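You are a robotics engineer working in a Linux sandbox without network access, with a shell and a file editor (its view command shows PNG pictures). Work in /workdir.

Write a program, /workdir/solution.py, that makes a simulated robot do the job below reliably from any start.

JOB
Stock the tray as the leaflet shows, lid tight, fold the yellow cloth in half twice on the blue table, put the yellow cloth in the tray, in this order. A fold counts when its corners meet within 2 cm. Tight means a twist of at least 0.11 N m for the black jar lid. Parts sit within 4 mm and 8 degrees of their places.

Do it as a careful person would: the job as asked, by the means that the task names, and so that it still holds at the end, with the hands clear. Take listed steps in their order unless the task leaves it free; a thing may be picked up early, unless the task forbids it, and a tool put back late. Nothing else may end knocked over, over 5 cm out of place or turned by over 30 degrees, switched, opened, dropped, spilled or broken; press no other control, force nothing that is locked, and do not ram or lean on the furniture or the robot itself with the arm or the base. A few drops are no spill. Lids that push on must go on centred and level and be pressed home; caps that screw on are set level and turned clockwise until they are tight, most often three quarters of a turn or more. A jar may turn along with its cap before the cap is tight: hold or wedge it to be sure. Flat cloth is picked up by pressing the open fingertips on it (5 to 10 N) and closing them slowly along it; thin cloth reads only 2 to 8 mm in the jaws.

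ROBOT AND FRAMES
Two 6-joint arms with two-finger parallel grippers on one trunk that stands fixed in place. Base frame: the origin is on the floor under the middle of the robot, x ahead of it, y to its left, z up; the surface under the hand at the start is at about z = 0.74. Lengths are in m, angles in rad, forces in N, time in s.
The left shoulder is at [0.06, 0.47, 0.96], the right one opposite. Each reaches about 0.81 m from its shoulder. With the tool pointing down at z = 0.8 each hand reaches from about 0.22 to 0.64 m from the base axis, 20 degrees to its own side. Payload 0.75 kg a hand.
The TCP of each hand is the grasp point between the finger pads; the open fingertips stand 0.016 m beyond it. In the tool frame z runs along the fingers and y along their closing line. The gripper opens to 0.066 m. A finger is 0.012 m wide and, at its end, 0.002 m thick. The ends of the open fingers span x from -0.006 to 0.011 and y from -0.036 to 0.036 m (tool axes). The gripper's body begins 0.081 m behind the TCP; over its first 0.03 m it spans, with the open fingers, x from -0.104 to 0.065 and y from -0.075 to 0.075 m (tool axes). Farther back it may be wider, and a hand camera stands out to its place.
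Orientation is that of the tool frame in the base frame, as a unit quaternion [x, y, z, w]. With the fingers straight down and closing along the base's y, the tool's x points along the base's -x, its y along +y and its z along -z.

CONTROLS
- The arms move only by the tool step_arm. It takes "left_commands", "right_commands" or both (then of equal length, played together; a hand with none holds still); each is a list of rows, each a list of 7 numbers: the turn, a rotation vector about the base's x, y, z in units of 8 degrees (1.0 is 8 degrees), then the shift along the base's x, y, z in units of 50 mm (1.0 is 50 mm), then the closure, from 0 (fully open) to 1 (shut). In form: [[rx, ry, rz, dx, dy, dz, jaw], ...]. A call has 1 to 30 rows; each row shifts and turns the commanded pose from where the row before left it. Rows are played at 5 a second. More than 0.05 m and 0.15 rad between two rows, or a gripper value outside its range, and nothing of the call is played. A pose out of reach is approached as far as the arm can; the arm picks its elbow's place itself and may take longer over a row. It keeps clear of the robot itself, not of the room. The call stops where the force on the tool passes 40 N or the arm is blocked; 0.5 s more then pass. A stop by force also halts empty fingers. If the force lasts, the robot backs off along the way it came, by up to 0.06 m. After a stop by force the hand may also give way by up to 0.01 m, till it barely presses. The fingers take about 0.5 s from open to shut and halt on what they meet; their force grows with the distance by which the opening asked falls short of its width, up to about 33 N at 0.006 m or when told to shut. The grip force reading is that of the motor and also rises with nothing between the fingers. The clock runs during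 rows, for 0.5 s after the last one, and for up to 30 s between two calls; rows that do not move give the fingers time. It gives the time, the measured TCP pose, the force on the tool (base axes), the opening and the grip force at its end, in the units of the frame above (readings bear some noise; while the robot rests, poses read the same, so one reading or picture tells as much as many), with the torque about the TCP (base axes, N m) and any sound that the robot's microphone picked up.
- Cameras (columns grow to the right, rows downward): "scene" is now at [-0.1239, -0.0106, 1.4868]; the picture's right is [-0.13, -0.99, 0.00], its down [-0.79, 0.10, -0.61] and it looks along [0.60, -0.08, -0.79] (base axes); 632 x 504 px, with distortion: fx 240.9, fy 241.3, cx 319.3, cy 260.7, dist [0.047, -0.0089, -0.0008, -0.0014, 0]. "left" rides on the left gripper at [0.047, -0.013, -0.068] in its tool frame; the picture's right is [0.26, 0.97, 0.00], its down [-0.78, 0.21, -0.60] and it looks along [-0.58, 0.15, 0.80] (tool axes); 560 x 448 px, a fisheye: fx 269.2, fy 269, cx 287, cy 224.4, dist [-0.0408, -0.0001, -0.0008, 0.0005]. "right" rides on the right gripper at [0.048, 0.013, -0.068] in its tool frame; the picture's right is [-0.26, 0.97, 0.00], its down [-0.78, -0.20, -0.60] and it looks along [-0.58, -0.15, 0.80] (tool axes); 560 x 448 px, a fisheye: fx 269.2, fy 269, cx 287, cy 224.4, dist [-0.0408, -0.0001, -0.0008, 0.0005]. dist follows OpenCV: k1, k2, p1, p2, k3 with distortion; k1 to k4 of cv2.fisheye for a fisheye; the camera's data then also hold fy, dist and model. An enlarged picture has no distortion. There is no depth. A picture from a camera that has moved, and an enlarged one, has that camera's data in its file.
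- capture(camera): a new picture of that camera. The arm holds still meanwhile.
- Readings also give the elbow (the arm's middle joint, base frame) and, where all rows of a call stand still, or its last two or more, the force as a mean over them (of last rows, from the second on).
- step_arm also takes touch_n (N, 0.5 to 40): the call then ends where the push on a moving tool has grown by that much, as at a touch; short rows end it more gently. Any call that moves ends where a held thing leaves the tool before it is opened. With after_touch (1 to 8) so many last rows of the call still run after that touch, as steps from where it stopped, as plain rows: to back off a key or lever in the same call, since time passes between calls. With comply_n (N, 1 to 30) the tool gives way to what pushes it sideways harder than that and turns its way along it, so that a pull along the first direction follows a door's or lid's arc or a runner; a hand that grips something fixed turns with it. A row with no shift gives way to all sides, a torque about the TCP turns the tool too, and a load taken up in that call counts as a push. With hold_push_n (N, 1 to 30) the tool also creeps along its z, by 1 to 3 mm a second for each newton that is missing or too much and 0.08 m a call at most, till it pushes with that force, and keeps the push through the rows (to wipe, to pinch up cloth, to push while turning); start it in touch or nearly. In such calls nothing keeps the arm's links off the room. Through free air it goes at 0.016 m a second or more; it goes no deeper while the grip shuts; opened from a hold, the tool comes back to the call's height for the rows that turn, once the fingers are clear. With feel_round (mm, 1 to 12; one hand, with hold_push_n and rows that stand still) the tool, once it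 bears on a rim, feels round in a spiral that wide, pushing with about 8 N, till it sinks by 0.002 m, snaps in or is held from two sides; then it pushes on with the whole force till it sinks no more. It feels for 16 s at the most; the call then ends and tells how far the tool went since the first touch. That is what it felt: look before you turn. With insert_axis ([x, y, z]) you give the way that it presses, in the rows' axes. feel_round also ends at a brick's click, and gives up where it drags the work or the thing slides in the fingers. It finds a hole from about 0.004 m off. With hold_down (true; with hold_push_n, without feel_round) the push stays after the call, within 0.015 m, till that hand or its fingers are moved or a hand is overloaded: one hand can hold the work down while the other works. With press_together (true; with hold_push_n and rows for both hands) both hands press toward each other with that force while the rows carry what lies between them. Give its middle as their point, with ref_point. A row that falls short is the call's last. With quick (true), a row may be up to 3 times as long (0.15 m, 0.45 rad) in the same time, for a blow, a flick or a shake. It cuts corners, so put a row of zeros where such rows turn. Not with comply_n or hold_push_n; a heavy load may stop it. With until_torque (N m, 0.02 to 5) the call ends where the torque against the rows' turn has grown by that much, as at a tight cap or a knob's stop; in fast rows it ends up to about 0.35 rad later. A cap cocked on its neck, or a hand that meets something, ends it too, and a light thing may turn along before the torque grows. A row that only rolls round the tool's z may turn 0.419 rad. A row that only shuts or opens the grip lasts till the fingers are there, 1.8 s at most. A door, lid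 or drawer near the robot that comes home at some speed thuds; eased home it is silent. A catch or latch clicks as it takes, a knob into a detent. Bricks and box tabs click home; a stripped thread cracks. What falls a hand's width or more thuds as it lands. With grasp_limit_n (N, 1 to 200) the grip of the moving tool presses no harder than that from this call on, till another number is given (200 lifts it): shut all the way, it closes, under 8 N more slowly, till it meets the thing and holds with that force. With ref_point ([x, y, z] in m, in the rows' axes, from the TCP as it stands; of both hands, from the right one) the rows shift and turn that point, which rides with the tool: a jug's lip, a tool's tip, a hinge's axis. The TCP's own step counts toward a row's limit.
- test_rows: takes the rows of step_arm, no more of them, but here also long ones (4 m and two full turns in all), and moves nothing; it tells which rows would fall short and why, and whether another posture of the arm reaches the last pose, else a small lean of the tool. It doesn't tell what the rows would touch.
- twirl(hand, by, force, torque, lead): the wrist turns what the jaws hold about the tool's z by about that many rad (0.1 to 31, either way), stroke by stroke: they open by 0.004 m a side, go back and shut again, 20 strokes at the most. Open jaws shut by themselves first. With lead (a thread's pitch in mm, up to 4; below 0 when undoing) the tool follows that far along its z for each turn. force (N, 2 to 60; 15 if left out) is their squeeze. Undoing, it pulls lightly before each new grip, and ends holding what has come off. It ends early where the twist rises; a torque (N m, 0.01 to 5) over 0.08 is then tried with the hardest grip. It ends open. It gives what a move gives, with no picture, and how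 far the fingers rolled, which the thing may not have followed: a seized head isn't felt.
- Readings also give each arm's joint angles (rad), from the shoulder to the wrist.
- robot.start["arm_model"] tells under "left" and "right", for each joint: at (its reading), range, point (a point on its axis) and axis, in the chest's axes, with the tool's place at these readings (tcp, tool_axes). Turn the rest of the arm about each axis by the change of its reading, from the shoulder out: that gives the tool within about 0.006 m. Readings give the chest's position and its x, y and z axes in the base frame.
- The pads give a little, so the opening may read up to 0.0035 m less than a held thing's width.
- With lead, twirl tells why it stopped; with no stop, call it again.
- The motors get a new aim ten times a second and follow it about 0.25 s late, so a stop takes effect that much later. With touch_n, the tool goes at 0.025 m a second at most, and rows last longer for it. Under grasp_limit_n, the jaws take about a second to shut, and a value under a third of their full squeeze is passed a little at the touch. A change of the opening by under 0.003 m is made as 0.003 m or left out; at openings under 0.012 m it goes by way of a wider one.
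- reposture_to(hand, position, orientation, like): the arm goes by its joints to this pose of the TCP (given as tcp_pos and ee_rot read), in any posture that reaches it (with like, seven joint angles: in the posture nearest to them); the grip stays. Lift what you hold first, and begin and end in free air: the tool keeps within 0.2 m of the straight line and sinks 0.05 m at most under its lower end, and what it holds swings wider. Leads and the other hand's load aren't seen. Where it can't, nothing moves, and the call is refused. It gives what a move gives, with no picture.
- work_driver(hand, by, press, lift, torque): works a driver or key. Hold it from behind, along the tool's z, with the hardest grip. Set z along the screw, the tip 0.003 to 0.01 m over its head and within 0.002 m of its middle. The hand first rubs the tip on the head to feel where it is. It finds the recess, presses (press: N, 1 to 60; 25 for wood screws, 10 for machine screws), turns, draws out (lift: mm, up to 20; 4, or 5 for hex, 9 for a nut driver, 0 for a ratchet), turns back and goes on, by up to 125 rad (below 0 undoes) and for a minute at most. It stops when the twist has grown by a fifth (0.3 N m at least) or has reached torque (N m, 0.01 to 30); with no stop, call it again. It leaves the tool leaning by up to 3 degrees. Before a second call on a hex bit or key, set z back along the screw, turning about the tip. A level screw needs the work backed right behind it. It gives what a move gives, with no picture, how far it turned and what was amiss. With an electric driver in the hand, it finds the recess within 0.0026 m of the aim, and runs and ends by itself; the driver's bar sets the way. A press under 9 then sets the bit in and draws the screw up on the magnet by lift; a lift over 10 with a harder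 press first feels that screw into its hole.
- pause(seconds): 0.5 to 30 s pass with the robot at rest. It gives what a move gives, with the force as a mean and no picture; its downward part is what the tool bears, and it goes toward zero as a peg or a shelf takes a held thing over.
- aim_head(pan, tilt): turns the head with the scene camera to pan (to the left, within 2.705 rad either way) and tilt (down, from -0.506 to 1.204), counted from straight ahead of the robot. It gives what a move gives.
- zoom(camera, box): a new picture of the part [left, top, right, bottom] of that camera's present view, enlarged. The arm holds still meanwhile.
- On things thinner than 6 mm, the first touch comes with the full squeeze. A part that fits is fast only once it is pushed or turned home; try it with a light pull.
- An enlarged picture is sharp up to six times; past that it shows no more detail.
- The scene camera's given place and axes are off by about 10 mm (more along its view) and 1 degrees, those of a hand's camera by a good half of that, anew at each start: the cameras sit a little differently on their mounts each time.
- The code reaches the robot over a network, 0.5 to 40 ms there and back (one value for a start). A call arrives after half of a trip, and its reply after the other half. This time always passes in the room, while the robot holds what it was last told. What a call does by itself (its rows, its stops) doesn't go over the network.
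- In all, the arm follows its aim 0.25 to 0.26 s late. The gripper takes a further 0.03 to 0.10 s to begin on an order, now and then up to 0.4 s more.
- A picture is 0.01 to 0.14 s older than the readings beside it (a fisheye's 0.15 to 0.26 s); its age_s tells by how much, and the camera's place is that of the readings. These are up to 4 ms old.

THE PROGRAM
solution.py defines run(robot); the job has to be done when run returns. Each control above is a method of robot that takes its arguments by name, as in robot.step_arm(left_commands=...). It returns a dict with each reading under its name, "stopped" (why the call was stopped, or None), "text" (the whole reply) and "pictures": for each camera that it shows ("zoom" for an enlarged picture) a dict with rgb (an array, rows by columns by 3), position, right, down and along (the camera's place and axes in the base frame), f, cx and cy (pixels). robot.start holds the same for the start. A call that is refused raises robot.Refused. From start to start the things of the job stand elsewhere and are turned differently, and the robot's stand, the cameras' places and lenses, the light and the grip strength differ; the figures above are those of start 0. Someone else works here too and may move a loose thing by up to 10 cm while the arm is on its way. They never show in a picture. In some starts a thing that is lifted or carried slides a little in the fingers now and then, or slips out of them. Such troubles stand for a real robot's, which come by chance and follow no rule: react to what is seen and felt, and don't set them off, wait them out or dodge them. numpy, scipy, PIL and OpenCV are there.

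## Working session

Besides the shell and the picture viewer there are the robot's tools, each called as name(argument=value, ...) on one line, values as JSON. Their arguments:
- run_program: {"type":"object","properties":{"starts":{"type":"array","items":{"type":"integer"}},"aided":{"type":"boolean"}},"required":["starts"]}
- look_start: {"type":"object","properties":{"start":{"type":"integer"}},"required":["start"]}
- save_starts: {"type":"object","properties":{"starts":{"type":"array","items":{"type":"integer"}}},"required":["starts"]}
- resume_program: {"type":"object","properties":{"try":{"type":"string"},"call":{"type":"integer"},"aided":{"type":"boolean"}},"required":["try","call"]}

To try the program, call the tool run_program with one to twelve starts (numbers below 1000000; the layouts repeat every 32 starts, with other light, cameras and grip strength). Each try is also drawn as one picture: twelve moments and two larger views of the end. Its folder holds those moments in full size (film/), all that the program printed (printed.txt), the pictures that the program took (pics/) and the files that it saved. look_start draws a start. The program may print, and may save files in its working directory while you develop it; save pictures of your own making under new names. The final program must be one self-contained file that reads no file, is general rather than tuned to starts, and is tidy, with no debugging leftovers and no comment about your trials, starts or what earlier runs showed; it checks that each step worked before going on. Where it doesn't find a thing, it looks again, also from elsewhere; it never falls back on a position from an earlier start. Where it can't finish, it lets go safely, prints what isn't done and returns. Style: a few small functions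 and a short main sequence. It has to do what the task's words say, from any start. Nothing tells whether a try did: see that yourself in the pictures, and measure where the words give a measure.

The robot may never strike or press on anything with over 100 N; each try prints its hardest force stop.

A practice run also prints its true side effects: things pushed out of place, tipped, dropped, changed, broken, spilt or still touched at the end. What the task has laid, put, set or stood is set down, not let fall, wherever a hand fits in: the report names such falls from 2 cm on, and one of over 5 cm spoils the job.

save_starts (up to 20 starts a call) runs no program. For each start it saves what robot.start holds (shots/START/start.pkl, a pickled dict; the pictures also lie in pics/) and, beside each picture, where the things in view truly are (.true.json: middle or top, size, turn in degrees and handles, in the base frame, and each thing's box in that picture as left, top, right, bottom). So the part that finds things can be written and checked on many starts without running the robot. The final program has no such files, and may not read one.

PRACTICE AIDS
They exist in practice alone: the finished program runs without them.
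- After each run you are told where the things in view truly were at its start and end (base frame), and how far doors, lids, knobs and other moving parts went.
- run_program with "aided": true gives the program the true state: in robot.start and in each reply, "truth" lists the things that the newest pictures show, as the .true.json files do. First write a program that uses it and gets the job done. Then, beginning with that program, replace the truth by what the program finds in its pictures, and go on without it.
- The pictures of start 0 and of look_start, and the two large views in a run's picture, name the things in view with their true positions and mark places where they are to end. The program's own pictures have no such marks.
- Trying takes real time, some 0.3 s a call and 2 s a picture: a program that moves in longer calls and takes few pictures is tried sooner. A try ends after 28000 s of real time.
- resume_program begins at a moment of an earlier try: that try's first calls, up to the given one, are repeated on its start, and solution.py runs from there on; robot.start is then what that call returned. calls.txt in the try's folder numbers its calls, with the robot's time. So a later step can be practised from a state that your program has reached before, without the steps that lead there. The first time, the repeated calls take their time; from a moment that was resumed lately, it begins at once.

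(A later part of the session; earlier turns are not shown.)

```bash
cd /workdir; cat src/10_geometry.py src/20_view.py src/30_arm.py
```

```text
from collections import namedtuple
from functools import cached_property

import cv2
import numpy as np
from scipy.spatial import ConvexHull, cKDTree
from scipy.spatial.transform import Rotation

TABLE = 0.74  # height of the table top; the arms are calibrated against it
UP = np.array([0.0, 0.0, 1.0])


class Trouble(Exception):
    """A step could not be done."""


# ---------------------------------------------------------------- geometry

def unit(v):
    v = np.asarray(v, float)
    return v / (np.linalg.norm(v, axis=-1, keepdims=True) + 1e-12)


def length(v):
    return np.linalg.norm(v, axis=-1)


def frame(at=(0, 0, 0), turn=(0, 0, 0)):
    """4 x 4 pose from a place and a rotation vector."""
    pose = np.eye(4)
    pose[:3, :3] = cv2.Rodrigues(np.array(turn, float))[0]
    pose[:3, 3] = at
    return pose


def turn_of(pose):
    return Rotation.from_matrix(pose[:3, :3]).as_rotvec()


def apply(pose, points):
    return np.asarray(points, float) @ pose[:3, :3].T + pose[:3, 3]


def inv(pose):
    return np.linalg.inv(pose)


def shifted(pose, by):
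    return frame(by) @ pose


def raised(pose, by):
    return shifted(pose, by * UP)


def nudged(pose, x):
    """The pose shifted by x[:3] and turned about its own origin by x[3:], in base axes."""
    return frame(pose[:3, 3] + x[:3], x[3:]) @ frame(-pose[:3, 3]) @ pose


def gap(start, end):
    """The nudge that takes start to end."""
    return np.r_[end[:3, 3] - start[:3, 3], turn_of(end @ inv(start))]


def tool(at, heading=0.0, lean=0.0):
    """Tool pose whose fingers point down, leaning by `lean` towards `heading` (degrees)."""
    return frame(at, np.radians(heading) * UP) @ frame(turn=(0, np.radians(180 - lean), 0))


def bearing(v):
    return np.degrees(np.arctan2(v[1], v[0]))


def towards(degrees):
    return np.array([np.cos(np.radians(degrees)), np.sin(np.radians(degrees)), 0.0])


def wrapped(degrees):
    return (degrees + 180) % 360 - 180


def solve(residual, x, spread, rounds=3, tolerance=np.inf):
    """Robust Gauss-Newton with a zero-mean prior; gives the solution and its information."""
    x, spread = np.array(x, float), np.asarray(spread, float)
    for _ in range(rounds):
        r = residual(x)
        slope = np.stack([(residual(x + d) - r) / 1e-4 for d in np.diag(spread * 1e-4)], 1)
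        weighted = slope.T / (1 + (r / tolerance) ** 2)
        information = weighted @ slope + np.eye(len(x))
        x -= spread * np.linalg.solve(information, weighted @ r + x / spread)
    return x, information / np.outer(spread, spread)


# ---------------------------------------------------------------- pictures

COLOURS = {"table": (90, 130, 165), "white": (190, 203, 198), "balm": (220, 240, 125), "green": (67, 135, 93),
           "lime": (95, 215, 102), "brown": (56, 53, 55), "label": (38, 87, 170), "orange": (190, 114, 67),
           "wood": (92, 61, 48), "black": (51, 55, 58), "cloth": (205, 180, 75)}


def stated_pose(picture):
    pose = frame(picture["position"])
    axes = np.array([picture["right"], picture["down"], picture["along"]]).T
    pose[:3, :3] = Rotation.from_matrix(axes).as_matrix()
    return pose


class View:
    """A picture together with the corrected pose of its camera."""

    def __init__(self, picture, correction, hand=None, width=0.0):
        self.picture, self.hand, self.width = picture, hand, width
        self.rgb = np.asarray(picture["rgb"], np.float32)
        self.smooth = blur(self.rgb, 0.9)
        self.pose = correction @ stated_pose(picture)
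        self.eye, self.maps = self.pose[:3, 3], {}

    @cached_property
    def plain(self):
        """The picture in a standard light, going by the colour that the blue table shows."""
        pixels = self.project(plane_grid((0.3, -0.4), (0.7, 0.45), 0.005, TABLE))
        rgb = sample(self.smooth, pixels)[self.contains(pixels)]
        blueness = rgb[:, 2] / (rgb[:, 0] + 10)
        table = rgb[blueness > max(0.85 * np.percentile(np.r_[blueness, 0], 90), 1)]
        return np.float32(self.smooth * COLOURS["table"] / np.median(table, 0)) if len(table) > 30 else self.smooth

    def likeness(self, name):
        """How much each pixel looks like a colour, from 0 to 1."""
        if name not in self.maps:
            have, want = self.plain + 15, np.add(COLOURS[name], 15)
            tint = length(have / have.sum(-1, keepdims=True) - want / want.sum())
            shade = np.log(have.sum(-1) / want.sum())
            self.maps[name] = np.float32(np.exp(-(tint / 0.08) ** 2 - (shade / 0.8) ** 2))
        return self.maps[name]

    def project(self, points):
        p = self.picture
        x, y, z = np.moveaxis((np.asarray(points, float) - self.eye) @ self.pose[:3, :3], -1, 0)
        k = p.get("dist")
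        if p.get("model") == "fisheye":
            r = np.hypot(x, y) + 1e-12
            angle = np.arctan2(r, z)
            scale = angle * np.polyval([k[3], k[2], k[1], k[0], 1], angle ** 2) / r
            a, b = x * scale, y * scale
        else:
            a, b = x / np.maximum(z, 1e-3), y / np.maximum(z, 1e-3)
            if k is not None:
                r2 = np.minimum(a * a + b * b, 3.0)
                scale = np.polyval([k[4], k[1], k[0], 1], r2)
                a, b = (a * scale + 2 * k[2] * a * b + k[3] * (r2 + 2 * a * a),
                        b * scale + 2 * k[3] * a * b + k[2] * (r2 + 2 * b * b))
        return np.stack([p["cx"] + p["f"] * a, p["cy"] + p.get("fy", p["f"]) * b], -1)

    def contains(self, pixels):
        size = np.array(self.rgb.shape[1::-1])
        inside = np.all((pixels > 2) & (pixels < size - 3), axis=-1)
        if self.picture.get("model") == "fisheye":
            inside &= length(pixels - size / 2) < 0.49 * size[0]
        return inside

    def hidden(self, points):
        """Which of these points lie behind the fingers of the hand that goes with this view."""
        if self.hand is None:
            return np.zeros(np.shape(points)[:-1], bool)
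        points, eye = apply(inv(self.hand), points), apply(inv(self.hand), self.eye)
        ray = unit(points - eye)[..., None, :]
        near = np.maximum(-ray @ eye - 0.075, 0.03)
        steps = np.minimum(near + np.arange(0, 0.11, 0.004), length(points - eye)[..., None])
        return hand_distance(eye + ray * steps[..., None], self.width).min(-1) < 0.0015


def sample(image, pixels):
    """Bilinear values of an image at an array of pixel positions."""
    count = pixels[..., 0].size
    flat = np.zeros((-count % 1024 + count, 2), np.float32)
    flat[:count] = pixels.reshape(-1, 2)
    values = cv2.remap(image, flat.reshape(-1, 1024, 2), None, cv2.INTER_LINEAR, borderMode=cv2.BORDER_REPLICATE)
    return values.reshape(len(flat), -1)[:count].reshape(pixels.shape[:-1] + image.shape[2:])


def blur(image, sigma):
    return cv2.GaussianBlur(np.asarray(image, np.float32), (0, 0), sigma)


def largest(mask):
    """The largest patch of a mask, without specks and threads."""
    count, labels, stats, _ = cv2.connectedComponentsWithStats(cv2.morphologyEx(np.uint8(mask), cv2.MORPH_OPEN, np.ones((3, 3))))
    return np.uint8(labels == 1 + stats[1:, cv2.CC_STAT_AREA].argmax() if count > 1 else labels)


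def plane_grid(low, high, step, z):
    xs, ys = (np.arange(a, b, step) for a, b in zip(low, high))
    return np.stack(np.meshgrid(xs, ys, [z], indexing="ij"), -1)[:, :, 0]


def edge_pixels(view, edges, pose):
    """Picture positions and inward normals of a shape's edge points."""
    points, along, inward = edges[:3]
    at, ahead, inside = (view.project(apply(pose, points + 1e-4 * d)) for d in (0, along, inward))
    normal = unit((ahead - at)[:, ::-1] * [1, -1])
    return at, normal * np.sign(((inside - at) * normal).sum(1))[:, None]


def find_edges(view, shape, pose, reach):
    """For each edge point of the shape, the best matching picture edge within `reach` pixels."""
    edges = shape.edges(apply(inv(pose), view.eye), reach)
    at, normal = edge_pixels(view, edges, pose)
    steps = np.arange(-reach - 1, reach + 1.01, 0.5)
    strength = shape.contrast(sample(view.smooth, at[:, None] + steps[:, None] * normal[:, None]), edges, reach)
    steps = steps[1:-1]
    best = (strength * np.exp(-0.3 * (steps / reach) ** 2)).argmax(1)
    inner = np.clip(best, 1, len(steps) - 2)
    before, peak, after = (strength[np.arange(len(at)), inner + d] for d in (-1, 0, 1))
    offset = steps[inner] + 0.5 * np.clip((after - before) / np.maximum(2 * (2 * peak - before - after), 1e-3), -1, 1)
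    seen = view.contains(at) & ~view.hidden(apply(pose, edges[0]))
    found = seen & (best == inner) & (peak > 4)
    targets = at + (offset - edges[3])[:, None] * normal
    return edges[0][found], targets[found], normal[found], seen.sum()


def fit_shape(views, shape, place, spread, x=None, reaches=(8, 5, 3, 2)):
    """Fit x so that the shape at the poses place(x), one for each view, lies on the pictures' edges.

    Gives x and, for each view, the share of the shape's visible edges that match.
    """
    x = np.zeros(len(spread)) if x is None else x
    for reach in reaches:
        matches = [find_edges(view, shape, pose, reach) for view, pose in zip(views, place(x))]

        def misses(x):
            return [((view.project(apply(pose, points)) - targets) * normals).sum(1)
                    for view, pose, (points, targets, normals, _) in zip(views, place(x), matches)]

        noise = max(1.0, reach / 2)
        x = solve(lambda x: np.concatenate(misses(x)) / noise, x, spread, 3, 0.5)[0]
    return x, np.array([(np.abs(miss) < 1.2).sum() / max(match[3], 30) for miss, match in zip(misses(x), matches)])


# ---------------------------------------------------------------- arms

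OPEN = 0.066
WRIST, REACH = (0, 0, -0.2), 0.594  # the wrist in tool axes, and how far from the shoulder it may go
PINCH, TIPS = np.array([0.002, 0, 0.01]), np.array([0.002, 0, 0.016])  # in tool axes: where the fingers hold, and end
BODY = np.array([(-0.12, 0, -0.081), (0.068, 0, -0.058), (0, 0.078, -0.08), (0, -0.078, -0.08)])  # its corners
JOINTS = [0, 1, 3, 4, 5, 6]
SLACK = np.array([1.5, 13, 5, 2, 2.5, 1.5]) * 1e-3  # how far friction lets each joint trail its aim (rad)
STIFFNESS = np.array([60, 265, 227, 10, 37, 10])  # of each joint (N m/rad)
# spread of an arm's errors: joint zeros, place and turn of its base, place and turn of its camera
ARM_SPREAD = np.r_[0.03, 0.02, 0.02, 0.08, 0.04, 0.05, [0.004] * 3, [0.01] * 3, [0.006] * 3, [0.008] * 3]


def closure_for(width):
    return float(np.clip(1 - width / OPEN, 0, 1))


def hand_distance(points, width):
    """Rough distance of points (tool axes) from a gripper that is open by `width`."""
    x, y, z = np.moveaxis(points, -1, 0)
    y, back = np.abs(y), 0.016 - z
    out = y - width / 2

    def box(x0, x1, half, z0, z1):
        return np.max([x0 - x, x - x1, y - half, z0 - z, z - z1], 0)

    fingers = np.max([-back, back - 0.1, -out, 0.9 * (out - np.minimum(0.003 + 0.48 * back, 0.04)),
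                      -x - 0.006 - 0.2 * back, 0.9 * (x - np.minimum(0.007 + 0.45 * back, 0.035))], 0)
    return np.min([fingers, box(-0.035, 0.04, 0.078, -0.25, -0.08), box(0.035, 0.068, 0.028, -0.1, -0.058),
                   box(-0.12, 0, 0.026, -0.15, -0.081)], 0)


class Arm:
    """One arm: its calibrated kinematics and its moves. All poses are true poses, not readings."""

    def __init__(self, robot, side):
        self.robot, self.side = robot, side
        model = robot.start["arm_model"][side]
        chest = np.array(robot.start["chest position"])
        self.zero = np.array(model["at"])[JOINTS]
        self.pivots = np.array(model["point"])[JOINTS] + chest
        self.axes = unit(np.array(model["axis"])[JOINTS])
        self.home = frame(model["tcp"] + chest, Rotation.from_matrix(np.array(model["tool_axes"]).T).as_rotvec())
        self.shoulder = self.pivots[1]
        self.sign = np.sign(self.shoulder[1])
        self.limits = np.array(model["range"])[JOINTS] + [0.04, -0.04]
        self.limits[2, 0] = 0.6  # never quite stretched out
        self.error = np.zeros(len(ARM_SPREAD))
        self.camera = inv(self.read_pose(robot.start)) @ stated_pose(robot.start["pictures"][side])
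        self.reply, self.closure, self.drive, self.push = robot.start, 0.0, np.zeros(6), 0.0

    def read_pose(self, reply):
        return frame(reply[self.side + "_tcp_pos"], Rotation.from_quat(reply[self.side + "_ee_rot"]).as_rotvec())

    def chain(self, q):
        """Nominal tool pose and Jacobian at the joint angles q."""
        pose, pivots, axes = np.eye(4), [], []
        for pivot, axis, angle in zip(self.pivots, self.axes, q - self.zero):
            pivots.append(apply(pose, pivot))
            axes.append(pose[:3, :3] @ axis)
            link = frame(turn=axis * angle)
            link[:3, 3] = pivot - link[:3, :3] @ pivot
            pose = pose @ link
        pose = pose @ self.home
        return pose, np.vstack([np.cross(axes, pose[:3, 3] - np.array(pivots)).T, np.transpose(axes)])

    def base(self, error):
        return frame(self.shoulder + error[6:9], error[9:12]) @ frame(-self.shoulder)

    def correction(self, q, error):
        """What turns a pose read at the joint angles q into the true one."""
        return self.base(error) @ self.chain(q + error[:6])[0] @ inv(self.chain(q)[0])

    def camera_correction(self, q, error):
        read = self.chain(q)[0]
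        mount = nudged(self.camera, error[12:]) @ inv(self.camera)
        return self.correction(q, error) @ read @ mount @ inv(read)

    @property
    def q(self):
        return np.array(self.reply[self.side + "_joint angles"])[JOINTS]

    @property
    def pose(self):
        return self.correction(self.q, self.error) @ self.read_pose(self.reply)

    @property
    def width(self):
        return self.reply[self.side + "_grip_width"]

    @property
    def force(self):
        return np.array(self.reply[self.side + "_ft_force"])

    def pose_at(self, q):
        return self.base(self.error) @ self.chain(q + self.error[:6])[0]

    def joints_for(self, pose, q=None):
        """Joint readings at which the tool has this pose, searched from q, and whether it gets there."""
        pose = inv(self.base(self.error)) @ pose
        if q is None:
            wrist, sense = apply(pose, WRIST) - self.shoulder, self.axes[0, 2]
            elbow = 0.2 + 2 * np.arccos(min(length(wrist) / 0.606, 0.99))
            shoulder = 1.47 - elbow / 2 - np.arcsin(wrist[2] / length(wrist))
            q = np.array([np.radians(bearing(wrist)) * sense, shoulder, elbow, 0, 0, 0])
            q[3:] = Rotation.from_rotvec(turn_of(inv(self.chain(q)[0]) @ pose)).as_euler("ZYZ") * [sense, 1, sense]
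        else:
            q = q + self.error[:6]
        for _ in range(20):
            now, jacobian = self.chain(q)
            miss = gap(now, pose)
            if length(miss) < 1e-5:
                break
            step = np.linalg.solve(jacobian.T @ jacobian + 1e-5 * np.eye(6), jacobian.T @ miss)
            q = q + step * min(1, 0.4 / np.abs(step).max())
        return q - self.error[:6], length(miss) < 1e-3

    def stretch(self, pose):
        return length(apply(pose, WRIST) - self.shoulder)

    def strain(self, pose):
        """How awkward this pose is for the arm: 0 at ease, infinite out of reach."""
        if not 0.22 < self.stretch(pose) < REACH:
            return np.inf
        q, found = self.joints_for(pose)
        if not found or q[4] < 0.25 or np.any(q < self.limits[:, 0]) or np.any(q > self.limits[:, 1]):
            return np.inf
        return max(self.stretch(pose) - 0.55, 0) * 25 + max(0.6 - q[4], 0) * 3 + (q[3] / 2) ** 2 + (q[5] / 2.5) ** 2

    def within_reach(self, pose):
        out = apply(pose, WRIST) - self.shoulder
        level = length(out[:2])
        return shifted(pose, -np.r_[out[:2], 0] / level * max(level - np.sqrt((REACH - 0.002) ** 2 - out[2] ** 2), 0))

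    def swing(self, start, end):
        """Poses on the way from start to end when the joints turn evenly."""
        a, b = self.joints_for(start, self.q)[0], self.joints_for(end)[0]
        way = gap(start, end)
        count = int(max(length(way[:3]) / 0.04, np.abs(b - a).max() / 0.13, length(way[3:]) / 0.13)) + 1
        return [self.pose_at(a + (b - a) * k / count) for k in range(count + 1)]

    def aim(self, q):
        """The commanded pose that holds the joints at q against sag, friction and what the hand pushes down on."""
        sag = np.array([0, -0.012 - 0.016 * np.sin(q[1] + 0.2), -0.01, 0, 0.002, 0])
        bend = -self.push * self.chain(q)[1][2] / STIFFNESS if self.push else 0
        return self.chain(q + sag + bend + SLACK * self.drive)[0]

    def rows(self, poses, counts, push=0.0):
        """Rows that take the tool through these poses, with so many rows for each, pushing down with this force."""
        true, q, rows = self.pose, self.joints_for(self.pose, self.q)[0], []
        aim, self.push = self.aim(q), push
        for pose, count in zip(poses, counts):
            for k in range(1, count + 1):
                before, q = q, self.joints_for(nudged(true, gap(true, pose) * k / count), q)[0]
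                self.drive = np.where(np.abs(q - before) > 0.001, np.sign(q - before), self.drive)
                step, aim = gap(aim, self.aim(q)), self.aim(q)
                parts = int(max(length(step[:3]) / 0.049, length(step[3:]) / 0.145)) + 1
                rows += [np.r_[step[3:] / np.radians(8), step[:3] / 0.05] / parts] * parts
            true = pose
        return [[*map(float, row), self.closure] for row in rows]

    def counts(self, poses, speed):
        """How many rows each leg through the poses takes at this speed."""
        ways = [gap(start, end) for start, end in zip([self.pose, *poses], poses)]
        return [int(max(length(way[:3]) * 5, length(way[3:]) * 1.6) / speed) + 1 for way in ways]

    def play(self, rows, **options):
        return play_both({self: rows}, **options)

    def rest(self, count=1):
        return [[0.0] * 6 + [self.closure]] * count

    def move(self, *poses, speed=0.2, **options):
        """Go through the poses in straight lines; gives why the move was stopped, if it was."""
        stopped = self.play(self.rows(poses, self.counts(poses, speed)), **options)
        trace("move", self.side, np.round(poses[-1][:3, 3], 4), np.round(gap(poses[-1], self.pose) * ([1e3] * 3 + [57] * 3), 1), self.force, self.width, stopped or "")  #DEV
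        return stopped

    def lower(self, pose):
        """Go down to the pose in shrinking steps that correct sideways; gives whether nothing halted the hand."""
        stalls = 0
        while (height := self.pose[2, 3] - pose[2, 3]) > 0.0012 and stalls < 3:
            down, push = min(height, max(height / 2, 0.004), 0.015), self.force[2]
            stopped = self.move(raised(pose, height - down), speed=0.08)
            stalled = self.pose[2, 3] - pose[2, 3] > height - 0.3 * down
            stalls = 3 if stopped or stalled and self.force[2] > max(push, 0) + 10 else (stalls + 1) * stalled
        return height < 0.004

    def rise(self, height):
        """Come up off what the hand bears on: at first the arm only unbends."""
        start, back = self.pose, unit(self.give(UP))
        for _ in range(4):
            if self.pose[2, 3] < start[2, 3] + 0.001:
                self.move(shifted(self.pose, 0.009 * back), speed=0.1)
        self.move(raised(start, height), speed=0.1)

    def way(self, direction):
        """A true direction in the axes of the rows."""
        q = self.joints_for(shifted(self.pose, 0.005 * direction), self.q)[0]
        return unit(gap(self.chain(self.joints_for(self.pose, self.q)[0])[0], self.chain(q)[0])[:3])

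    def give(self, force):
        """How far beyond a thing the tool must be aimed to push on it with this force."""
        slopes = self.chain(self.q)[1][:3]
        return slopes @ (force @ slopes / STIFFNESS)

    def press(self, force, rows=None, **options):
        """Bear down with this force, at rest or through the rows; being soft, the arm is aimed aslant for it."""
        axis = self.way(-UP) if "feel_round" in options else unit(self.give(-UP))
        stopped = self.play(rows or self.rest(5), hold_push_n=force, insert_axis=axis.tolist(), **options)
        trace("press", self.side, np.round(self.pose[:3, 3], 4), self.force, self.reply[self.side + "_ft_torque"], self.width, (stopped or "")[:70])  #DEV
        self.drive[1] = 1
        return stopped

    def ease(self):
        """Take the push away again, without lifting."""
        for _ in range(4):
            if self.force[2] > 5:
                self.play([[0.0, 0.0, 0.0, *map(float, self.give(UP * min(self.force[2] - 2, 12)) / 0.05), self.closure]])

    def grip(self, width, wait=4, **options):
        self.closure = closure_for(width)
        self.play(self.rest(wait), **options)
        return self.width

    def look(self, box=None):
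        self.play(self.rest())
        q = self.q
        if box is None:
            picture = self.robot.capture(camera=self.side)["pictures"][self.side]
        else:
            picture = self.robot.zoom(camera=self.side, box=box)["pictures"]["zoom"]
        view = View(picture, self.camera_correction(q, self.error), self.pose, self.width)
        view.q = q
        return view


def play_both(rows, **options):
    """Play each arm's rows at once; gives why they were stopped, if they were."""
    most = max(map(len, rows.values()))
    for i in range(0, most, 30):
        reply = next(iter(rows)).robot.step_arm(**options, **{
            arm.side + "_commands": (rows[arm] + arm.rest(most))[i:min(i + 30, most)] for arm in rows})
        for arm in rows:
            arm.reply = reply
        if reply["stopped"]:
            break
    return reply["stopped"]


def together(paths, speed=0.2, **options):
    """Take both hands through their poses at once; `paths` gives equally many for each arm."""
    counts = np.max([arm.counts(poses, speed) for arm, poses in paths.items()], 0)
    stopped = play_both({arm: arm.rows(poses, counts) for arm, poses in paths.items()}, **options)
    for arm, poses in paths.items(): trace("move2", arm.side, np.round(poses[-1][:3, 3], 4), np.round(gap(poses[-1], arm.pose) * ([1e3] * 3 + [57] * 3), 1), arm.force, arm.width, stopped or "")  #DEV
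    return stopped
```

```bash
cd /workdir; cat src/60_bench.py dev/harness.py; cat exp/hang.py; ls exp runs | tail -150 | tr '\n' ' '
```

```text
# ---------------------------------------------------------------- the bench: calibration and map

LEAFLET_UP = np.array([0.55, 0, 1])  # the slope of the leaflet's face
TRUNK = (0.175, 0.835)  # x of the front and z of the top of the deck between the arms


def looking(wrist, target, heading):
    """Tool pose with the wrist at a given place and the hand camera turned to the target."""
    pose = tool(wrist, heading)
    for _ in range(3):
        have, want = pose[:3, :3] @ unit((-0.35, 0, 0.94)), unit(target - apply(pose, (0.047, 0, 0.132)))
        pose = nudged(pose, np.r_[0, 0, 0, np.cross(have, want)])
    return pose @ frame((0, 0, 0.2))


class Bench:
    """The robot at its table: both arms, the head camera and the tray, in one calibrated frame."""

    # wrist places and headings from which each hand camera looks at the tray to calibrate its arm
    SIGHTS = {"right": [((0.23, -0.40, 1.12), 10), ((0.23, -0.16, 1.04), 10), ((0.23, -0.16, 1.04), 90),
                        ((0.50, -0.18, 1.06), 90), ((0.50, -0.18, 1.11), -60), ((0.51, -0.40, 1.06), -30)],
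              "left": [((0.30, 0.20, 1.14), 10), ((0.21, -0.05, 1.06), 10), ((0.21, -0.06, 1.02), -95),
                       ((0.39, 0.02, 1.06), -125), ((0.46, 0.10, 1.06), 10), ((0.48, 0.20, 1.06), -40)]}

    def __init__(self, robot):
        self.robot = robot
        self.left, self.right = self.arms = Arm(robot, "left"), Arm(robot, "right")
        self.head, self.correction, self.tray = None, np.eye(4), None
        self.bounds, self.desk, self.leaflet, self.heap = None, None, None, np.zeros((0, 3))
        self.parts = make_parts()
        self.loose = list(self.parts)

    def park(self, *arms):
        """Take the hands up and aside, out of the head camera's way."""
        for arm in arms or self.arms:
            home = tool((0.3, 0.45 * arm.sign, 1.06))
            if length(gap(arm.pose, home)) > 0.05:
                arm.move(raised(arm.pose, max(TABLE + 0.17 - arm.pose[2, 3], 0)), home, speed=0.24)

    def look(self, centre=None, radius=0.1):
        """A head picture: the whole view, or enlarged to a ball of this radius."""
        if centre is None:
            self.head = self.robot.capture(camera="scene")["pictures"]["scene"]
            return View(self.head, self.correction)
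        whole = View(self.head, self.correction)
        size = np.array(whole.rgb.shape[1::-1])
        depth = (centre - whole.eye) @ whole.pose[:3, 2]
        half = size * np.clip(self.head["f"] * radius / depth / size[1], 1 / 14, 0.49)
        middle = np.clip(whole.project(centre), half, size - half)
        box = [int(round(v)) for v in np.r_[middle - half, middle + half]]
        return View(self.robot.zoom(camera="scene", box=box)["pictures"]["zoom"], self.correction)

    def find_tray(self):
        """Find the tray, and by it the true pose of the head camera over the table."""
        for pan, tilt in ((0.0, 0.88), (-0.35, 0.8), (0.35, 0.95)):
            self.robot.aim_head(pan=pan, tilt=tilt)
            self.tray = Tray(rough_tray(self.look()))
            view = self.look(self.tray.pose[:3, 3], 0.19)
            x, share = fit_shape([view], self.tray, lambda x: [view.pose @ inv(nudged(view.pose, x)) @ self.tray.pose],
                                 [0.03] * 6, reaches=(24, 12, 8, 5, 3, 2))
            trace("head", np.round(x * ([1e3] * 3 + [57] * 3), 1), share)  #DEV
            if share[0] > 0.5:
                self.correction = nudged(view.pose, x) @ inv(view.pose)
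                return
        raise Trouble("the tray was not found")

    def track_tray(self):
        """Follow the tray if it has been moved; gives the picture of it."""
        for attempt in range(2):
            start = rough_tray(self.look()) if attempt else self.tray.pose
            view = self.look(start[:3, 3], 0.19)
            x, share = fit_shape([view], self.tray, lambda x: [nudged(start, np.r_[x[:2], 0, 0, 0, x[2]])],
                                 [0.02, 0.02, 0.05], reaches=(12, 8, 5, 3, 2))
            move = nudged(start, np.r_[x[:2], 0, 0, 0, x[2]]) @ inv(self.tray.pose)
            trace("tray", share, np.round(x * 1000, 1))  #DEV
            if share[0] > 0.45:
                if length(apply(move, self.tray.hole("stick")) - self.tray.hole("stick")) > 0.002:
                    self.move_tray(move)
                break
        return view

    def move_tray(self, move):
        for thing in [self.tray] + [part for part in self.parts if part not in self.loose]:
            thing.pose = move @ thing.pose

    def calibrate(self):
        """Fit the arms' errors and the tray's place to hand pictures of the tray."""
        views, first = [], self.tray.pose
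        for arm in self.arms:
            for wrist, heading in self.SIGHTS[arm.side]:
                arm.move(looking(wrist, apply(first, (0.03, 0, 0.02)), heading), speed=0.24)
                views.append((arm, arm.look()))
            self.park(arm)
        self.fit(views)

    def fit(self, views):
        first = self.tray.pose

        def parts(x):
            return {self.left: x[:18], self.right: x[18:36]}, nudged(first, np.r_[x[36:38], 0, 0, 0, x[38]])

        def place(x):
            errors, tray = parts(x)
            return [inv(arm.camera_correction(view.q, errors[arm])) @ tray for arm, view in views]

        x, shares = fit_shape([view for _, view in views], self.tray, place, np.r_[ARM_SPREAD, ARM_SPREAD, 0.02, 0.02, 0.03],
                              reaches=(45, 30, 20, 12, 8, 5, 3, 2))
        errors, self.tray.pose = parts(x)
        self.left.error, self.right.error = errors[self.left], errors[self.right]
        self.correction = self.tray.pose @ inv(first) @ self.correction
        trace("calibrated", np.round(shares, 2), self.tray.pose[:3, 3], np.degrees(turn_of(self.tray.pose)))  #DEV
        for arm in self.arms: trace(arm.side, np.round(np.degrees(arm.error[:6]), 2), np.round(arm.error[6:] * 1000, 1))  #DEV
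        if np.median(shares.reshape(2, -1), 1).min() < 0.55:
            raise Trouble("the hand cameras could not make out the tray")

    def map_table(self):
        """Find the blue table's bounds and the face of the leaflet that stands on it."""
        view, grid = self.look(), plane_grid((0.1, -0.8), (1.1, 0.8), 0.005, TABLE)
        pixels = view.project(grid)
        blue = (sample(view.likeness("table"), pixels) > 0.3) & view.contains(pixels)
        blue = grid[largest(blue) > 0]
        self.bounds = ConvexHull(blue[:, :2]).equations
        along = frame(turn=np.radians(wrapped(4 * cv2.minAreaRect(np.float32(blue[:, :2]))[2]) / 4) * UP)
        self.desk = along @ frame((np.percentile(apply(inv(along), blue)[:, 0], 0.5), 0, TABLE))
        trace("desk", self.desk[:3, 3], np.degrees(turn_of(self.desk)[2]))  #DEV
        view = self.look(apply(self.tray.pose, (0.2, 0.2, 0.05)), 0.25)
        places = plane_grid(*apply(self.tray.pose, [(0.1, 0, 0), (0.3, 0.5, 0)])[:, :2], 0.005, TABLE).reshape(-1, 3)
        white, along = view.likeness("white"), np.linspace(0.01, 0.1, 8)[:, None]
        face = np.r_[along * (0, -2, 0) + 0.006 * LEAFLET_UP, along * LEAFLET_UP + (0, -0.006, 0)]
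        beside = np.r_[along * (0, -2, 0) - (0.008, 0, 0), along * LEAFLET_UP + (0, 0.008, 0)]
        best = (-np.inf, None)
        for turn in (frame(turn=np.radians(yaw) * UP) for yaw in range(-12, 13, 2)):
            on, off = (sample(white, view.project(places[:, None] + apply(turn, p))).mean(1) for p in (face, beside))
            best = max(best, ((on - off).max(), shifted(turn, places[(on - off).argmax()])), key=lambda b: b[0])
        trace("leaflet", best[0], best[1][:3, 3], np.degrees(turn_of(best[1])[2]))  #DEV
        self.leaflet = apply(best[1], [(0, -y, 0) + z * LEAFLET_UP for y in np.linspace(0, 0.42, 29)
                                       for z in np.linspace(0, 0.265, 20)])

    def on_table(self, points, margin=0.0):
        return (np.asarray(points)[..., :2] @ self.bounds[:, :2].T + self.bounds[:, 2]).max(-1) < -margin

    def spot(self, x, y, z=0.0):
        """The place x behind the table's near edge, y to the left of the tray and z over the table."""
        return apply(self.desk, (x, y + apply(inv(self.desk), self.tray.surface(0.02))[:, 1].max(), z))

    def table_places(self, step, margin=0.0):
        """Places on the table that the tray and the leaflet leave free."""
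        places = plane_grid((0.15, -0.6), (0.85, 0.7), step, TABLE).reshape(-1, 3)
        places = places[self.on_table(places, margin) & ~self.tray.covers(places, margin)]
        return places[cKDTree(self.leaflet[:, :2]).query(places[:, :2])[0] > 0.012 + margin]

    def overlook(self):
        """Pictures of the table and the tray, the head's first, each with the places to search in it."""
        self.park()
        tray_view = self.track_tray()
        on_table, on_tray = self.table_places(0.004, 0.004), self.tray.surface(0.004)
        yield self.look(apply(self.tray.pose, (0.05, 0.33, 0.02)), 0.36), on_table
        yield tray_view, on_tray[on_tray[:, 2] < TABLE + 0.01]
        yield tray_view, on_tray[on_tray[:, 2] > TABLE + 0.01]
        for arm, y in ((self.left, 0.4), (self.right, 0.15), (self.left, 0.2)):
            target = apply(self.tray.pose, (0, y, 0))
            self.travel(arm, looking(target + 0.38 * UP + 0.12 * unit(arm.shoulder - target), target,
                                     bearing(target - arm.shoulder)))
            view = arm.look()
            self.park(arm)
            yield view, on_table

    def survey(self, wanted, distrust=False):
        """Map the cloth and the loose parts anew, looking from elsewhere too until the wanted part is found."""
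        for i, (view, places) in enumerate(self.overlook()):
            if i == 0:
                grid = plane_grid((0.15, -0.6), (0.85, 0.7), 0.01, TABLE + 0.01)
                cloth = (sample(view.likeness("cloth"), view.project(grid)) > 0.3) & self.on_table(grid)
                depth = cv2.distanceTransform(largest(cloth & ~self.tray.covers(grid, 0.03)), cv2.DIST_L2, 3)
                self.heap = (grid + np.minimum(0.012 * depth, 0.055)[..., None] * UP)[depth > 0]
            for part in self.loose if i == 0 else [wanted]:
                pose = part.search(view, places)
                part.pose = part.pose if pose is None and (i or part is not wanted) else pose
            if wanted.pose is not None and (i or not distrust):
                return
        if wanted.pose is None:
            raise Trouble(f"the {wanted.name} was not found")

    def obstacles(self, but=None):
        parts = [apply(part.pose, part.surface()[0]) for part in self.parts if part is not but and part.pose is not None]
        return np.concatenate([self.tray.surface(), self.leaflet, self.heap, *parts])

    def travel(self, arm, goal, load=None):
        """Go to the goal over whatever is in the way. `load` is a carried part and its pose in the tool."""
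        things = self.obstacles(load and load[0])
        tree = cKDTree(things)
        carried = apply(load[1], load[0].surface(0.01)[0]) if load else np.zeros((1, 3))
        start, level = arm.pose, max(arm.pose[2, 3], goal[2, 3])
        for lift in np.arange(0, 0.25, 0.02):
            ends = [arm.within_reach(raised(pose, level + lift - pose[2, 3])) for pose in (start, goal)]
            way = arm.swing(*ends)
            if all(clearance(pose, arm.width, things) > 0.015 and tree.query(apply(pose, carried))[0].min() > 0.022
                   and pose[2, 3] > level - 0.02 for pose in way):
                break
        return arm.move(*way, goal, speed=0.24)


def clearance(pose, width, things):
    """How far the hand is from these points, and its body from the table and the robot's trunk."""
    x, _, z = apply(pose, BODY).T
    body = min(z.min() - TABLE, np.maximum(x - TRUNK[0], z - TRUNK[1]).min()) - 0.008
    return min(hand_distance(apply(inv(pose), things), width).min(), body)


import pickle, time, os, sys, traceback
np.set_printoptions(precision=4, suppress=True, linewidth=200)
REC = None
def trace(*a):
    if REC: REC.log(*a)
    elif os.environ.get('TRACE'): print(*a)
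def keep(name, thing):
    if REC: pickle.dump(thing, open(f'{REC.n:04d}_{name}.pkl', 'wb'))
def draw(name, image):
    if REC: cv2.imwrite(f'{REC.n:04d}_{name}.png', np.uint8(np.clip(image, 0, 255))[..., ::-1])
def truth(name):
    return REC.truth.get(name)
class Rec:
    def __init__(s, robot):
        global REC
        REC = s; s.truth = {}
        s._r = robot; s.Refused = robot.Refused; s.start = robot.start; s.n = 0; s.t0 = time.time()
        s.f = open('log.pkl', 'wb'); s.txt = open('log.txt', 'w'); s._dump('start', {}, robot.start); s.last = robot.start
    def _dump(s, name, kw, r):
        q = {k: v for k, v in r.items() if k != 'pictures'}
        q['pictures'] = {k: {a: b for a, b in v.items() if a != 'rgb'} for k, v in r.get('pictures', {}).items()}
        for k, v in r.get('pictures', {}).items(): cv2.imwrite(f'p{s.n:04d}_{k}.png', np.asarray(v['rgb'])[..., ::-1], [cv2.IMWRITE_PNG_COMPRESSION, 1])
        for t in r.get('truth', None) or []: s.truth[t['name']] = t
        pickle.dump((s.n, name, kw, q), s.f); s.f.flush()
    def log(s, *a):
        print(f'[{s.n} t={s.last.get("time", 0):.0f}]', *a, file=s.txt, flush=True)
    def __getattr__(s, name):
        fn = getattr(s._r, name)
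        def call(**kw):
            r = fn(**kw); s.n += 1; s._dump(name, kw, r)
            if 'time' in r: s.last = r
            return r
        return call

def checkpoint(b, name):
    import copy
    robot = b.robot; b.robot = None
    for a in b.arms: a.robot = None; a.reply = {k: v for k, v in a.reply.items() if k != 'pictures'}
    head = b.head; b.head = dict(head, rgb=np.zeros(np.shape(head['rgb']), np.uint8))
    import zlib
    plain = lambda o: dict(o.__dict__)
    state = dict(plain(b), arms=None, left=plain(b.left), right=plain(b.right), tray=b.tray.pose, parts=[p.pose for p in b.parts], loose=[p.name for p in b.loose], truth=REC.truth)
    open(f'{REC.n:04d}_{name}.state', 'wb').write(zlib.compress(pickle.dumps(state)))
    b.robot = robot; b.head = head
    for a in b.arms: a.robot = robot
def restore(robot, blob):
    import zlib, base64
    state = pickle.loads(zlib.decompress(base64.b64decode(blob) if isinstance(blob, str) else blob))
    b = Bench.__new__(Bench); b.__dict__.update(state); b.robot = robot
    if REC: REC.truth = {**state['truth'], **REC.truth}
    for side in ('left', 'right'):
        a = Arm.__new__(Arm); a.push = 0.0; a.__dict__.update(state[side]); a.robot = robot; setattr(b, side, a)
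    b.arms = (b.left, b.right); b.tray = Tray(state['tray']); b.parts = make_parts()
    for p, pose in zip(b.parts, state['parts']): p.pose = pose
    b.loose = [p for p in b.parts if p.name in state['loose']]
    return b
def report(*names):
    for n in names or ('white tester jar','black jar lid','tester spray','orange roll-on','massage stick','wooden tray'):
        t=truth(n)
        if t: trace('truth',{k:v for k,v in t.items() if k not in('box','size','foot_top_z')})
def cloth_truth(arm=None):
    t=truth('yellow cloth')
    if not t: return None
    return np.array(t['own_corners']).round(3).tolist(), t['lies_open']
def gaps():
    c=np.array(truth('yellow cloth')['own_corners']); return [round(1000*length(c[i]-c[j])) for i,j in ((0,1),(1,2),(2,3),(3,0),(0,2),(1,3))]
def snap(b,name,outline=None):
    if not REC: return
    if outline and name=='spread': v=outline.view
    elif name=='end': v=b.look(apply(b.tray.pose,(-0.03,0,0)),0.13)
    elif name in('fold1','fold2','turned','patted'): v=b.look(outline.centre,0.16 if name in('fold1','turned') else 0.11)
    else: v=b.look(b.spot(0.18,0.1 if name!='hang' else -0.1,0.08 if name in('hang','lay') else 0),0.3 if name=='lay' else 0.22)
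    t=truth('yellow cloth')
    if name=='spread' and b.robot.last['time']>VARIANT.get('limit',380): raise b.robot.Refused('practice time is up')
    trace('snap',name,cloth_truth(),gaps(),[(a.side,fingertips(a).round(3),a.width) for a in b.arms if holding(a)])
    img=np.uint8(v.rgb).copy(); px=lambda p:tuple(int(round(u)) for u in v.project(p))
    if outline and name=='spread':
        for p in outline.points[::4]: cv2.circle(img,px(p),0,(255,0,255),-1)
        for tip in outline.tips():
            cv2.circle(img,px(tip.at),4,(255,0,0) if tip.doubt<1.5 else (0,0,0),1); cv2.putText(img,f'{tip.doubt:.1f}',px(tip.at-unit(tip.sides.sum(0))*0.015),0,0.5,(255,255,255),1,cv2.LINE_AA)
    for k,c in enumerate(t['own_corners'] if t else []):
        cv2.circle(img,px(c),2,(0,255,0),-1); cv2.putText(img,f'{k}',px(np.add(c,(-0.015,0.0,0))),0,0.55,(0,255,0),1,cv2.LINE_AA)
    cv2.putText(img,f'{REC.n} {name} {t["lies_open"]} {[g for g in gaps() if g<100] if name not in ("spread","lay") else ""}',(3,20),0,0.7,(255,255,255),2,cv2.LINE_AA)
    draw('snap',img)
def clear_table(b):
    NAMES=dict(zip('jar lid spray roll-on stick'.split(),('white tester jar','black jar lid','tester spray','orange roll-on','massage stick')))
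    for again in range(3):
        try: b.survey(b.loose[0])
        except Trouble: pass
        missed=[]
        for part in sorted([p for p in b.loose if p.pose is not None],key=lambda p:-p.height*(p.pose[2,2]>0.5)):
            things=b.obstacles(part)
            c,arm,hand=min(((effort(a,h,opening(part),things)+abs(l)/15,a,h) for a in b.arms for l,h in holds(part,part.pose)[::2]),key=lambda c:c[0])
            if c==np.inf: missed.append(part); continue
            other=b.left if arm is b.right else b.right; b.park(other)
            arm.closure=1-opening(part,0.025)/OPEN
            b.travel(arm,arm.within_reach(raised(hand,0.07))); arm.move(raised(hand,0.02),hand)
            if arm.grip(0,3)<0.006: missed.append(part); arm.move(arm.within_reach(raised(hand,0.12))); continue
            arm.move(arm.within_reach(raised(hand,0.12)),tool((b.desk[0,3]-0.045,0.15*arm.sign,0.87),bearing(-hand[:3,0])),speed=0.24)
            if arm.width<0.006: missed.append(part)
            arm.grip(OPEN,2)
            part.pose=None
        for p in missed: p.pose=None
        b.loose=missed
        if not missed: break
    b.loose=[]; b.heap=np.zeros((0,3))
def resumed(robot):
    t,call,closure,blob=min(STATES,key=lambda s:abs(s[0]-robot.start['time']))
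    robot=Rec(robot); robot.n=call; b=restore(robot,blob)
    for a in b.arms: a.reply=robot.start; a.closure=closure.get(a.side,a.closure)
    return b
VARIANT={'limit':1000}
_lay=lay
def hang(bench,grips,y,drop,end,name):
    top=[(0.07,drop+0.05),(-0.03,drop+0.03)]
    base=top+[(-0.03,drop-0.05),(0.1,drop-0.09),(end,0.11)]
    deep=top+[(-0.03,0.12),(0.06,0.1),(end-0.06,0.1),(end,0.11)]
    low=top+[(-0.03,0.12),(0.02,0.045),(end-0.08,0.04),(end,0.11)]
    path,dy,yaw={'base':(base,0,0),'deep':(deep,0,0),'low':(low,0,0),'diag':(deep,-0.05,0),'yawl':(deep,0,13),'yawr':(deep,0,-13)}[name]
    fade=lambda x:np.clip((end-x)/(end+0.03)*(1.0 if dy else 4),0,1)
    y0=apply(inv(bench.desk),bench.spot(0,y))[1]
    start,way=between(bench),[bench.desk@frame((x,y0+dy*fade(x),z),np.radians(yaw*fade(x))*UP) for x,z in path]
    start[2,3]=max(start[2,3]+0.1,TABLE+0.14)
    carry(grips,[nudged(start,part*gap(start,way[0])) for part in np.linspace(0,1,5)]+way[1:2])
    carry(grips,way[2:],0.12)
    near=level(apply(between(bench),(-0.19,0,0))); bench.look(near,0.15)
    trace('hung',name,cloth_truth(),[(a.side,fingertips(a).round(3),a.width) for a in bench.arms])
def lay(bench,grips,y,drop,end,tilt=0):
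    if not VARIANT.pop('two',0): return _lay(bench,grips,y,drop,end,tilt)
    names=['base','deep','low','diag','yawl','yawr']; np.random.default_rng(VARIANT['k']).shuffle(names)
    for name in names:
        try: hang(bench,grips,y,drop,end,name)
        except Trouble as t:
            trace('hang trouble',name,t)
            if not holding(*grips): raise
            if name==names[-1]: hang(bench,grips,y,drop,end,'base')
_second=second_fold
def second_fold(bench,grips):
    VARIANT['two']=1; return _second(bench,grips)
_run=run
def run(robot):
    VARIANT['k']=int(abs(robot.start['right_tcp_pos'][0])*1e4+abs(robot.start['left_tcp_pos'][1])*1e4+abs(robot.start['left_ft_force'][0])*10); _run(robot)
020_start4 020_start5 020_start6 020_start7 020_start8 020_start9 021_start6 022_start0 022_start1 022_start18 022_start2 022_start22 022_start3 022_start4 022_start5 022_start6 022_start7 022_start8 022_start9 023_start0 024_start0 024_start1 024_start18 024_start2 024_start22 024_start3 024_start4 024_start5 024_start6 024_start7 024_start8 024_start9 025_start0 025_start1 025_start18 025_start2 025_start22 025_start3 025_start4 025_start5 025_start6 025_start7 025_start8 025_start9 026_start22 027_start22 028_start22 029_start22 030_start22 031_start0 031_start1 031_start10 031_start11 031_start12 031_start13 031_start19 031_start2 031_start22 031_start4 031_start5 031_start8 032_start0 032_start1 032_start11 032_start13 032_start14 032_start18 032_start19 032_start2 032_start3 032_start4 032_start5 032_start8 033_start0 033_start1 033_start10 033_start11 033_start15 033_start16 033_start17 033_start20 033_start4 033_start6 033_start7 033_start9 034_start0 035_start1 036_start4 037_start0 038_start1 039_start66 039_start67 039_start69 039_start72 039_start75 039_start76 039_start79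 039_start82 039_start83 039_start85 039_start87 039_start91 040_start100 040_start101 040_start102 040_start103 040_start104 040_start105 040_start106 040_start115 040_start118 040_start119 040_start96 040_start97 041_start128 041_start129 041_start130 041_start132 041_start133 041_start134 041_start135 041_start136 041_start137 041_start141 041_start142 041_start151 042_start115 042_start118 042_start119 042_start128 042_start129 042_start130 042_start132 042_start133 042_start134 042_start135 042_start136 042_start142 043_start163 043_start171 043_start172 043_start175 043_start176 043_start177 043_start178 043_start180 043_start181 043_start184 043_start185 043_start186 
```

```bash
cd /workdir; for r in 034_start0 035_start1 036_start4 037_start0 038_start1 043_start163 043_start185 042_start128; do echo $r $(head -1 runs/$r/log.txt | cut -c1-20) $(tail -1 runs/$r/log.txt | cut -c1-20) $(stat -c %y runs/$r/log.txt runs/$r | cut -c12-19); done; ls runs/043_start185 | grep -v "^p0" | tr '\n' ' '; cat dev/f41.py; cat dev/smoke.py; grep -n "snap stow1\|snap fold2\|snap end" runs/043_start185/log.txt; diff <(sed -n '/folding the cloth/,$p' /tmp/src_042/85_handling.py) <(sed -n '/folding the cloth/,$p' src/85_handling.py) | grep '^<' | head -90
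```

```text
034_start0 [198 t=299] variant [265 t=398] snap end 03:07:45 03:08:06
035_start1 [185 t=288] variant [254 t=394] snap end 03:19:39 03:19:59
036_start4 [173 t=270] variant [241 t=375] snap end 03:30:16 03:30:47
037_start0 [198 t=299] variant [269 t=402] snap end 03:45:46 03:46:07
038_start1 [185 t=288] variant [256 t=395] snap end 03:50:55 03:51:19
043_start163 [1 t=2] move left [0 [637 t=835] done fol 08:02:50 08:03:25
043_start185 [1 t=2] move left [0 [615 t=804] done fol 08:00:12 08:00:46
042_start128 [1 t=2] move left [0 [474 t=641] snap end 06:40:40 06:41:12
0045_step.state 0088_step.state 0154_step.state 0244_step.state 0284_step.state 0323_step.state 0394_cloth.state 0394_step.state 0395_snap.png 0413_snap.png 0434_snap.png 0472_snap.png 0505_snap.png 0508_snap.png 0513_snap.png 0531_snap.png 0531_turned.state 0563_snap.png 0583_snap.png 0586_snap.png 0590_snap.png 0595_fold2.state 0595_snap.png 0609_snap.png 0615_snap.png 0615_step.state calls.txt film film.png log.pkl log.txt pics printed.txt solution.py from n2 import *
for run in sys.argv[1:]:
  for f in sorted(glob.glob(f'runs/{run}_start*/log.txt')):
    S=snaps(f); N=[s[0] for s in S]
    if 'end' not in N: continue
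    last=lambda n:S[max(i for i,x in enumerate(N) if x==n)]
    P=[(i,j) for i in range(4) for j in range(i)]
    c=last('fold1')[1]; p=sorted(P,key=lambda p:np.linalg.norm(c[p[0]]-c[p[1]]))[:2]
    print(f.split('/')[1],'fold1',(worst(c,p,2),worst(c,p,3)),[(worst(last(n)[1],P,2),worst(last(n)[1],P,3)) for n in('fold2','end')],np.sort(last('fold2')[1][:,2]-740).round())
from dummy import *
def fake_pinch(bench,arm,pick,most=1):
    if pick.cost==np.inf: print('   NO PICK',arm.side); return False
    bench.travel(arm,arm.within_reach(pick.pose@frame((0,0,-0.09)))); arm.move(pick.pose); arm.grip(0); arm.rise(0.008); return True
sol.pinch=fake_pinch; sol.snap=lambda *a:None; sol.Arm.look=lambda *a:None; sol.cloth_truth=lambda *a:None; sol.VARIANT['k']=1
for run in ('039_start67','039_start69','039_start87','039_start82'):
    b=bench_of(run); b.heap=b.heap[:0]; print(run,b.desk[:3,3],b.spot(0,0)); b.look=lambda *a:type('V',(),{'rgb':0})
    def see(bench,layers=1):
        if layers==4: return box(see.last+(0.08,0),0.16,0.16,4)
        return box(see.last+(0.08,0),0.16,SIDE*2/layers,layers)
    def outl(bench,view,near,r,layers):
        h=between(b)[:3,3]; see.last=h[:2]-(0.238,0); return box(h-(0.138,0,0),0.2,SIDE/layers,layers)
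    sol.see_cloth=see; sol.Outline=outl
    flat=box(b.spot(0.22,0.22),SIDE,SIDE,1); sol.spread=lambda bench:pinch_all(bench,free_edge(bench,flat))
    o=sol.first_fold(b); summary(b,'fold1')
    turn_strip(b,o); summary(b,'turn')
    o=sol.second_fold(b,take_strip(b,box(b.spot(0.185,aside(b,0.085,0.2)),SIDE,0.16,2))); summary(b,'fold2')
    stow(b,o); summary(b,'stow')
590:[595 t=765] snap fold2 ([[0.292, 0.017, 0.744], [0.299, 0.02, 0.741], [0.269, 0.007, 0.751], [0.271, 0.005, 0.741]], 0.28) [8, 34, 10, 24, 26, 32] []
602:[609 t=787] snap stow1 ([[0.287, 0.017, 0.743], [0.295, 0.021, 0.741], [0.266, 0.007, 0.751], [0.266, 0.006, 0.741]], 0.25) [9, 34, 10, 24, 25, 33] [('right', array([ 0.397, -0.065,  0.746]), 0.0036)]
607:[615 t=804] snap end ([[0.497, -0.215, 0.749], [0.497, -0.217, 0.747], [0.488, -0.203, 0.763], [0.488, -0.202, 0.753]], 0.26) [3, 23, 10, 16, 21, 18] []
< def fold(bench, end, layers, tilt, leans):
<     """Bring the held corners down on those of this end and let go; gives the cloth's outline."""
<     out, turn, grips = end.pose[:3, 0], frame(turn=turn_of(end.pose)) @ frame(turn=(0, np.radians(tilt), 0)), {}
<     for arm, lean in zip(bench.arms, leans):
<         at = frame(level(end.place(arm.sign, HEMS[layers][arm.sign], SPRING[layers])))
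<         grips[arm] = at @ turn @ tool((0, 0, 0), 90 * arm.sign, lean)
<     far = (end.pose[:3, 3] - between(bench)[:3, 3]) @ out
<     path = (0.26, 0.05), (0.205, 0.095), (0.14, 0.115), (0.05, 0.065), (0.015, 0.018 + 0.004 * layers)
<     way = [frame(z * UP - x * out) for x, z in path if x < far - 0.02]
<     trace("aim", layers, [end.corners[s].round(4).tolist() for s in (1, -1)], round(bearing(out)))  #DEV
<     carry(grips, way[:-1], 0.1, bench.desk[:3, 0]); way = way[-1:]; snap(bench, "over"); [trace("eye", a.side, a.look() and 0) for a in bench.arms]  #DEV
<     carry(grips, way, 0.1, bench.desk[:3, 0])
<     carry(grips, [frame((0.004 + 0.004 * layers) * UP)], 0.05, bench.desk[:3, 0])
<     if not pinch_all(bench, spread(bench)):
<         raise Trouble("the cloth could not be picked up")
<     span = min(length(fingertips(bench.left) - fingertips(bench.right)) + 0.004, SIDE - sum(HEMS[1].values()))
<     lay(bench, grips, aside(bench, 0.06, 0.2), 0.3, max(TRUNK[0] + 0.16 - bench.desk[0, 3], 0.025) + 0.24, TILT)
<     outline = see_cloth(bench)
<     end = outline.end(-between(bench)[:3, 0])
<     snap(bench, "lay", outline)  #DEV
<     trace("trailing", 1, round(end.width, 3), round(end.flaw, 3), round(bearing(end.pose[:3, 0])), end.pose[:3, 3].round(4))  #DEV
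<     if abs(end.width - SIDE) > 0.02 or end.flaw > 0.022 or apply(inv(end.pose), between(bench)[:3, 3])[0] > -0.195:
<         raise Trouble("the cloth did not lie flat")
<     outline = fold(bench, end, 1, TILT, (0, 0))
<     goal = frame(bench.spot(0.185, aside(bench, 0.02, 0.13), start[2, 3] - TABLE), turn_of(bench.desk) - np.pi / 2 * UP)
<     grips = {bench.left: tool((-0.04, 0.11, 0), 90), bench.right: tool((0, -0.12, 0), 170)}
<     way = [nudged(start, gap(start, goal) * [min(1.4 * part, 1), part ** 2, 1, 1, 1, part]) for part in np.linspace(0, 1, 7)[1:]]
< def second_fold(bench, outline):
<     """Draw the strip nearer by its near end and bring that over onto the far one, with the hands leaning apart."""
<     (left, right), near = bench.arms, outline.end(-bench.desk[:3, 0], 0.25)
<     ahead = bearing(near.pose[:3, 0]) + 180
<     trace("strip", round(outline.share, 3), round(near.width, 3), round(near.flaw, 3), round(ahead), [near.corners[s].round(4).tolist() for s in (1, -1)])  #DEV
<     for arm, leans, most in (left, (0, -6), 0.0055), (right, (-8, -14, -20, -26), OPEN):
<         spot = outline.on_end(near, arm.sign, HEMS[2][arm.sign])
<         if not pinch(bench, arm, best_pinching(bench, arm, [spot], [ahead + 90 * arm.sign], leans), most):
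<     start, span = between(bench)[:3, 3], near.width - sum(HEMS[2].values())
<     grips = {arm: tool((0, arm.sign * span / 2, 0), 90 * arm.sign, -22) for arm in bench.arms}
<     carry(grips, [frame(level((x, start[1]), z), turn_of(bench.desk)) for x, z in ((start[0] - 0.015, 0.05), (TRUNK[0] + 0.035, 0.08))], 0.08)
<     outline = see_cloth(bench, 2)
<     far = outline.end(bench.desk[:3, 0], 0.08)
<     snap(bench, "gathered", outline)  #DEV
<     trace("trailing", 2, round(far.width, 3), round(far.flaw, 3), round(bearing(far.pose[:3, 0])), far.pose[:3, 3].round(4))  #DEV
<     outline = fold(bench, far, 2, 24, (-24, -12))
<     arm, end = bench.right, outline.end(-bench.desk[:3, 0])
<     if not pinch(bench, arm, best_pinching(bench, arm, [spot], [bearing(spot.out) - 90], (12, 20, 28, 36, 44))):
<     (x, y, _), yaw = apply(inv(well), spot.at - SIDE / 4 * spot.out), np.radians(wrapped(bearing(spot.out) - bearing(-well[:3, 0])))
<     way = [frame((x - x * np.sin(a), y - x + x * np.cos(a), height), (yaw * (1 - a / 1.57) + a) * UP) for a in np.linspace(0, 1.57, 6)]
<     way += [frame((0, y, z), 1.57 * UP) for y, z in ((0.03, height), (-0.005, 0.02))]
<         carry({arm: tool((0.032 - SIDE / 4, 0, 0), 90, 12)}, [well @ pose for pose in part], 0.08)
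```

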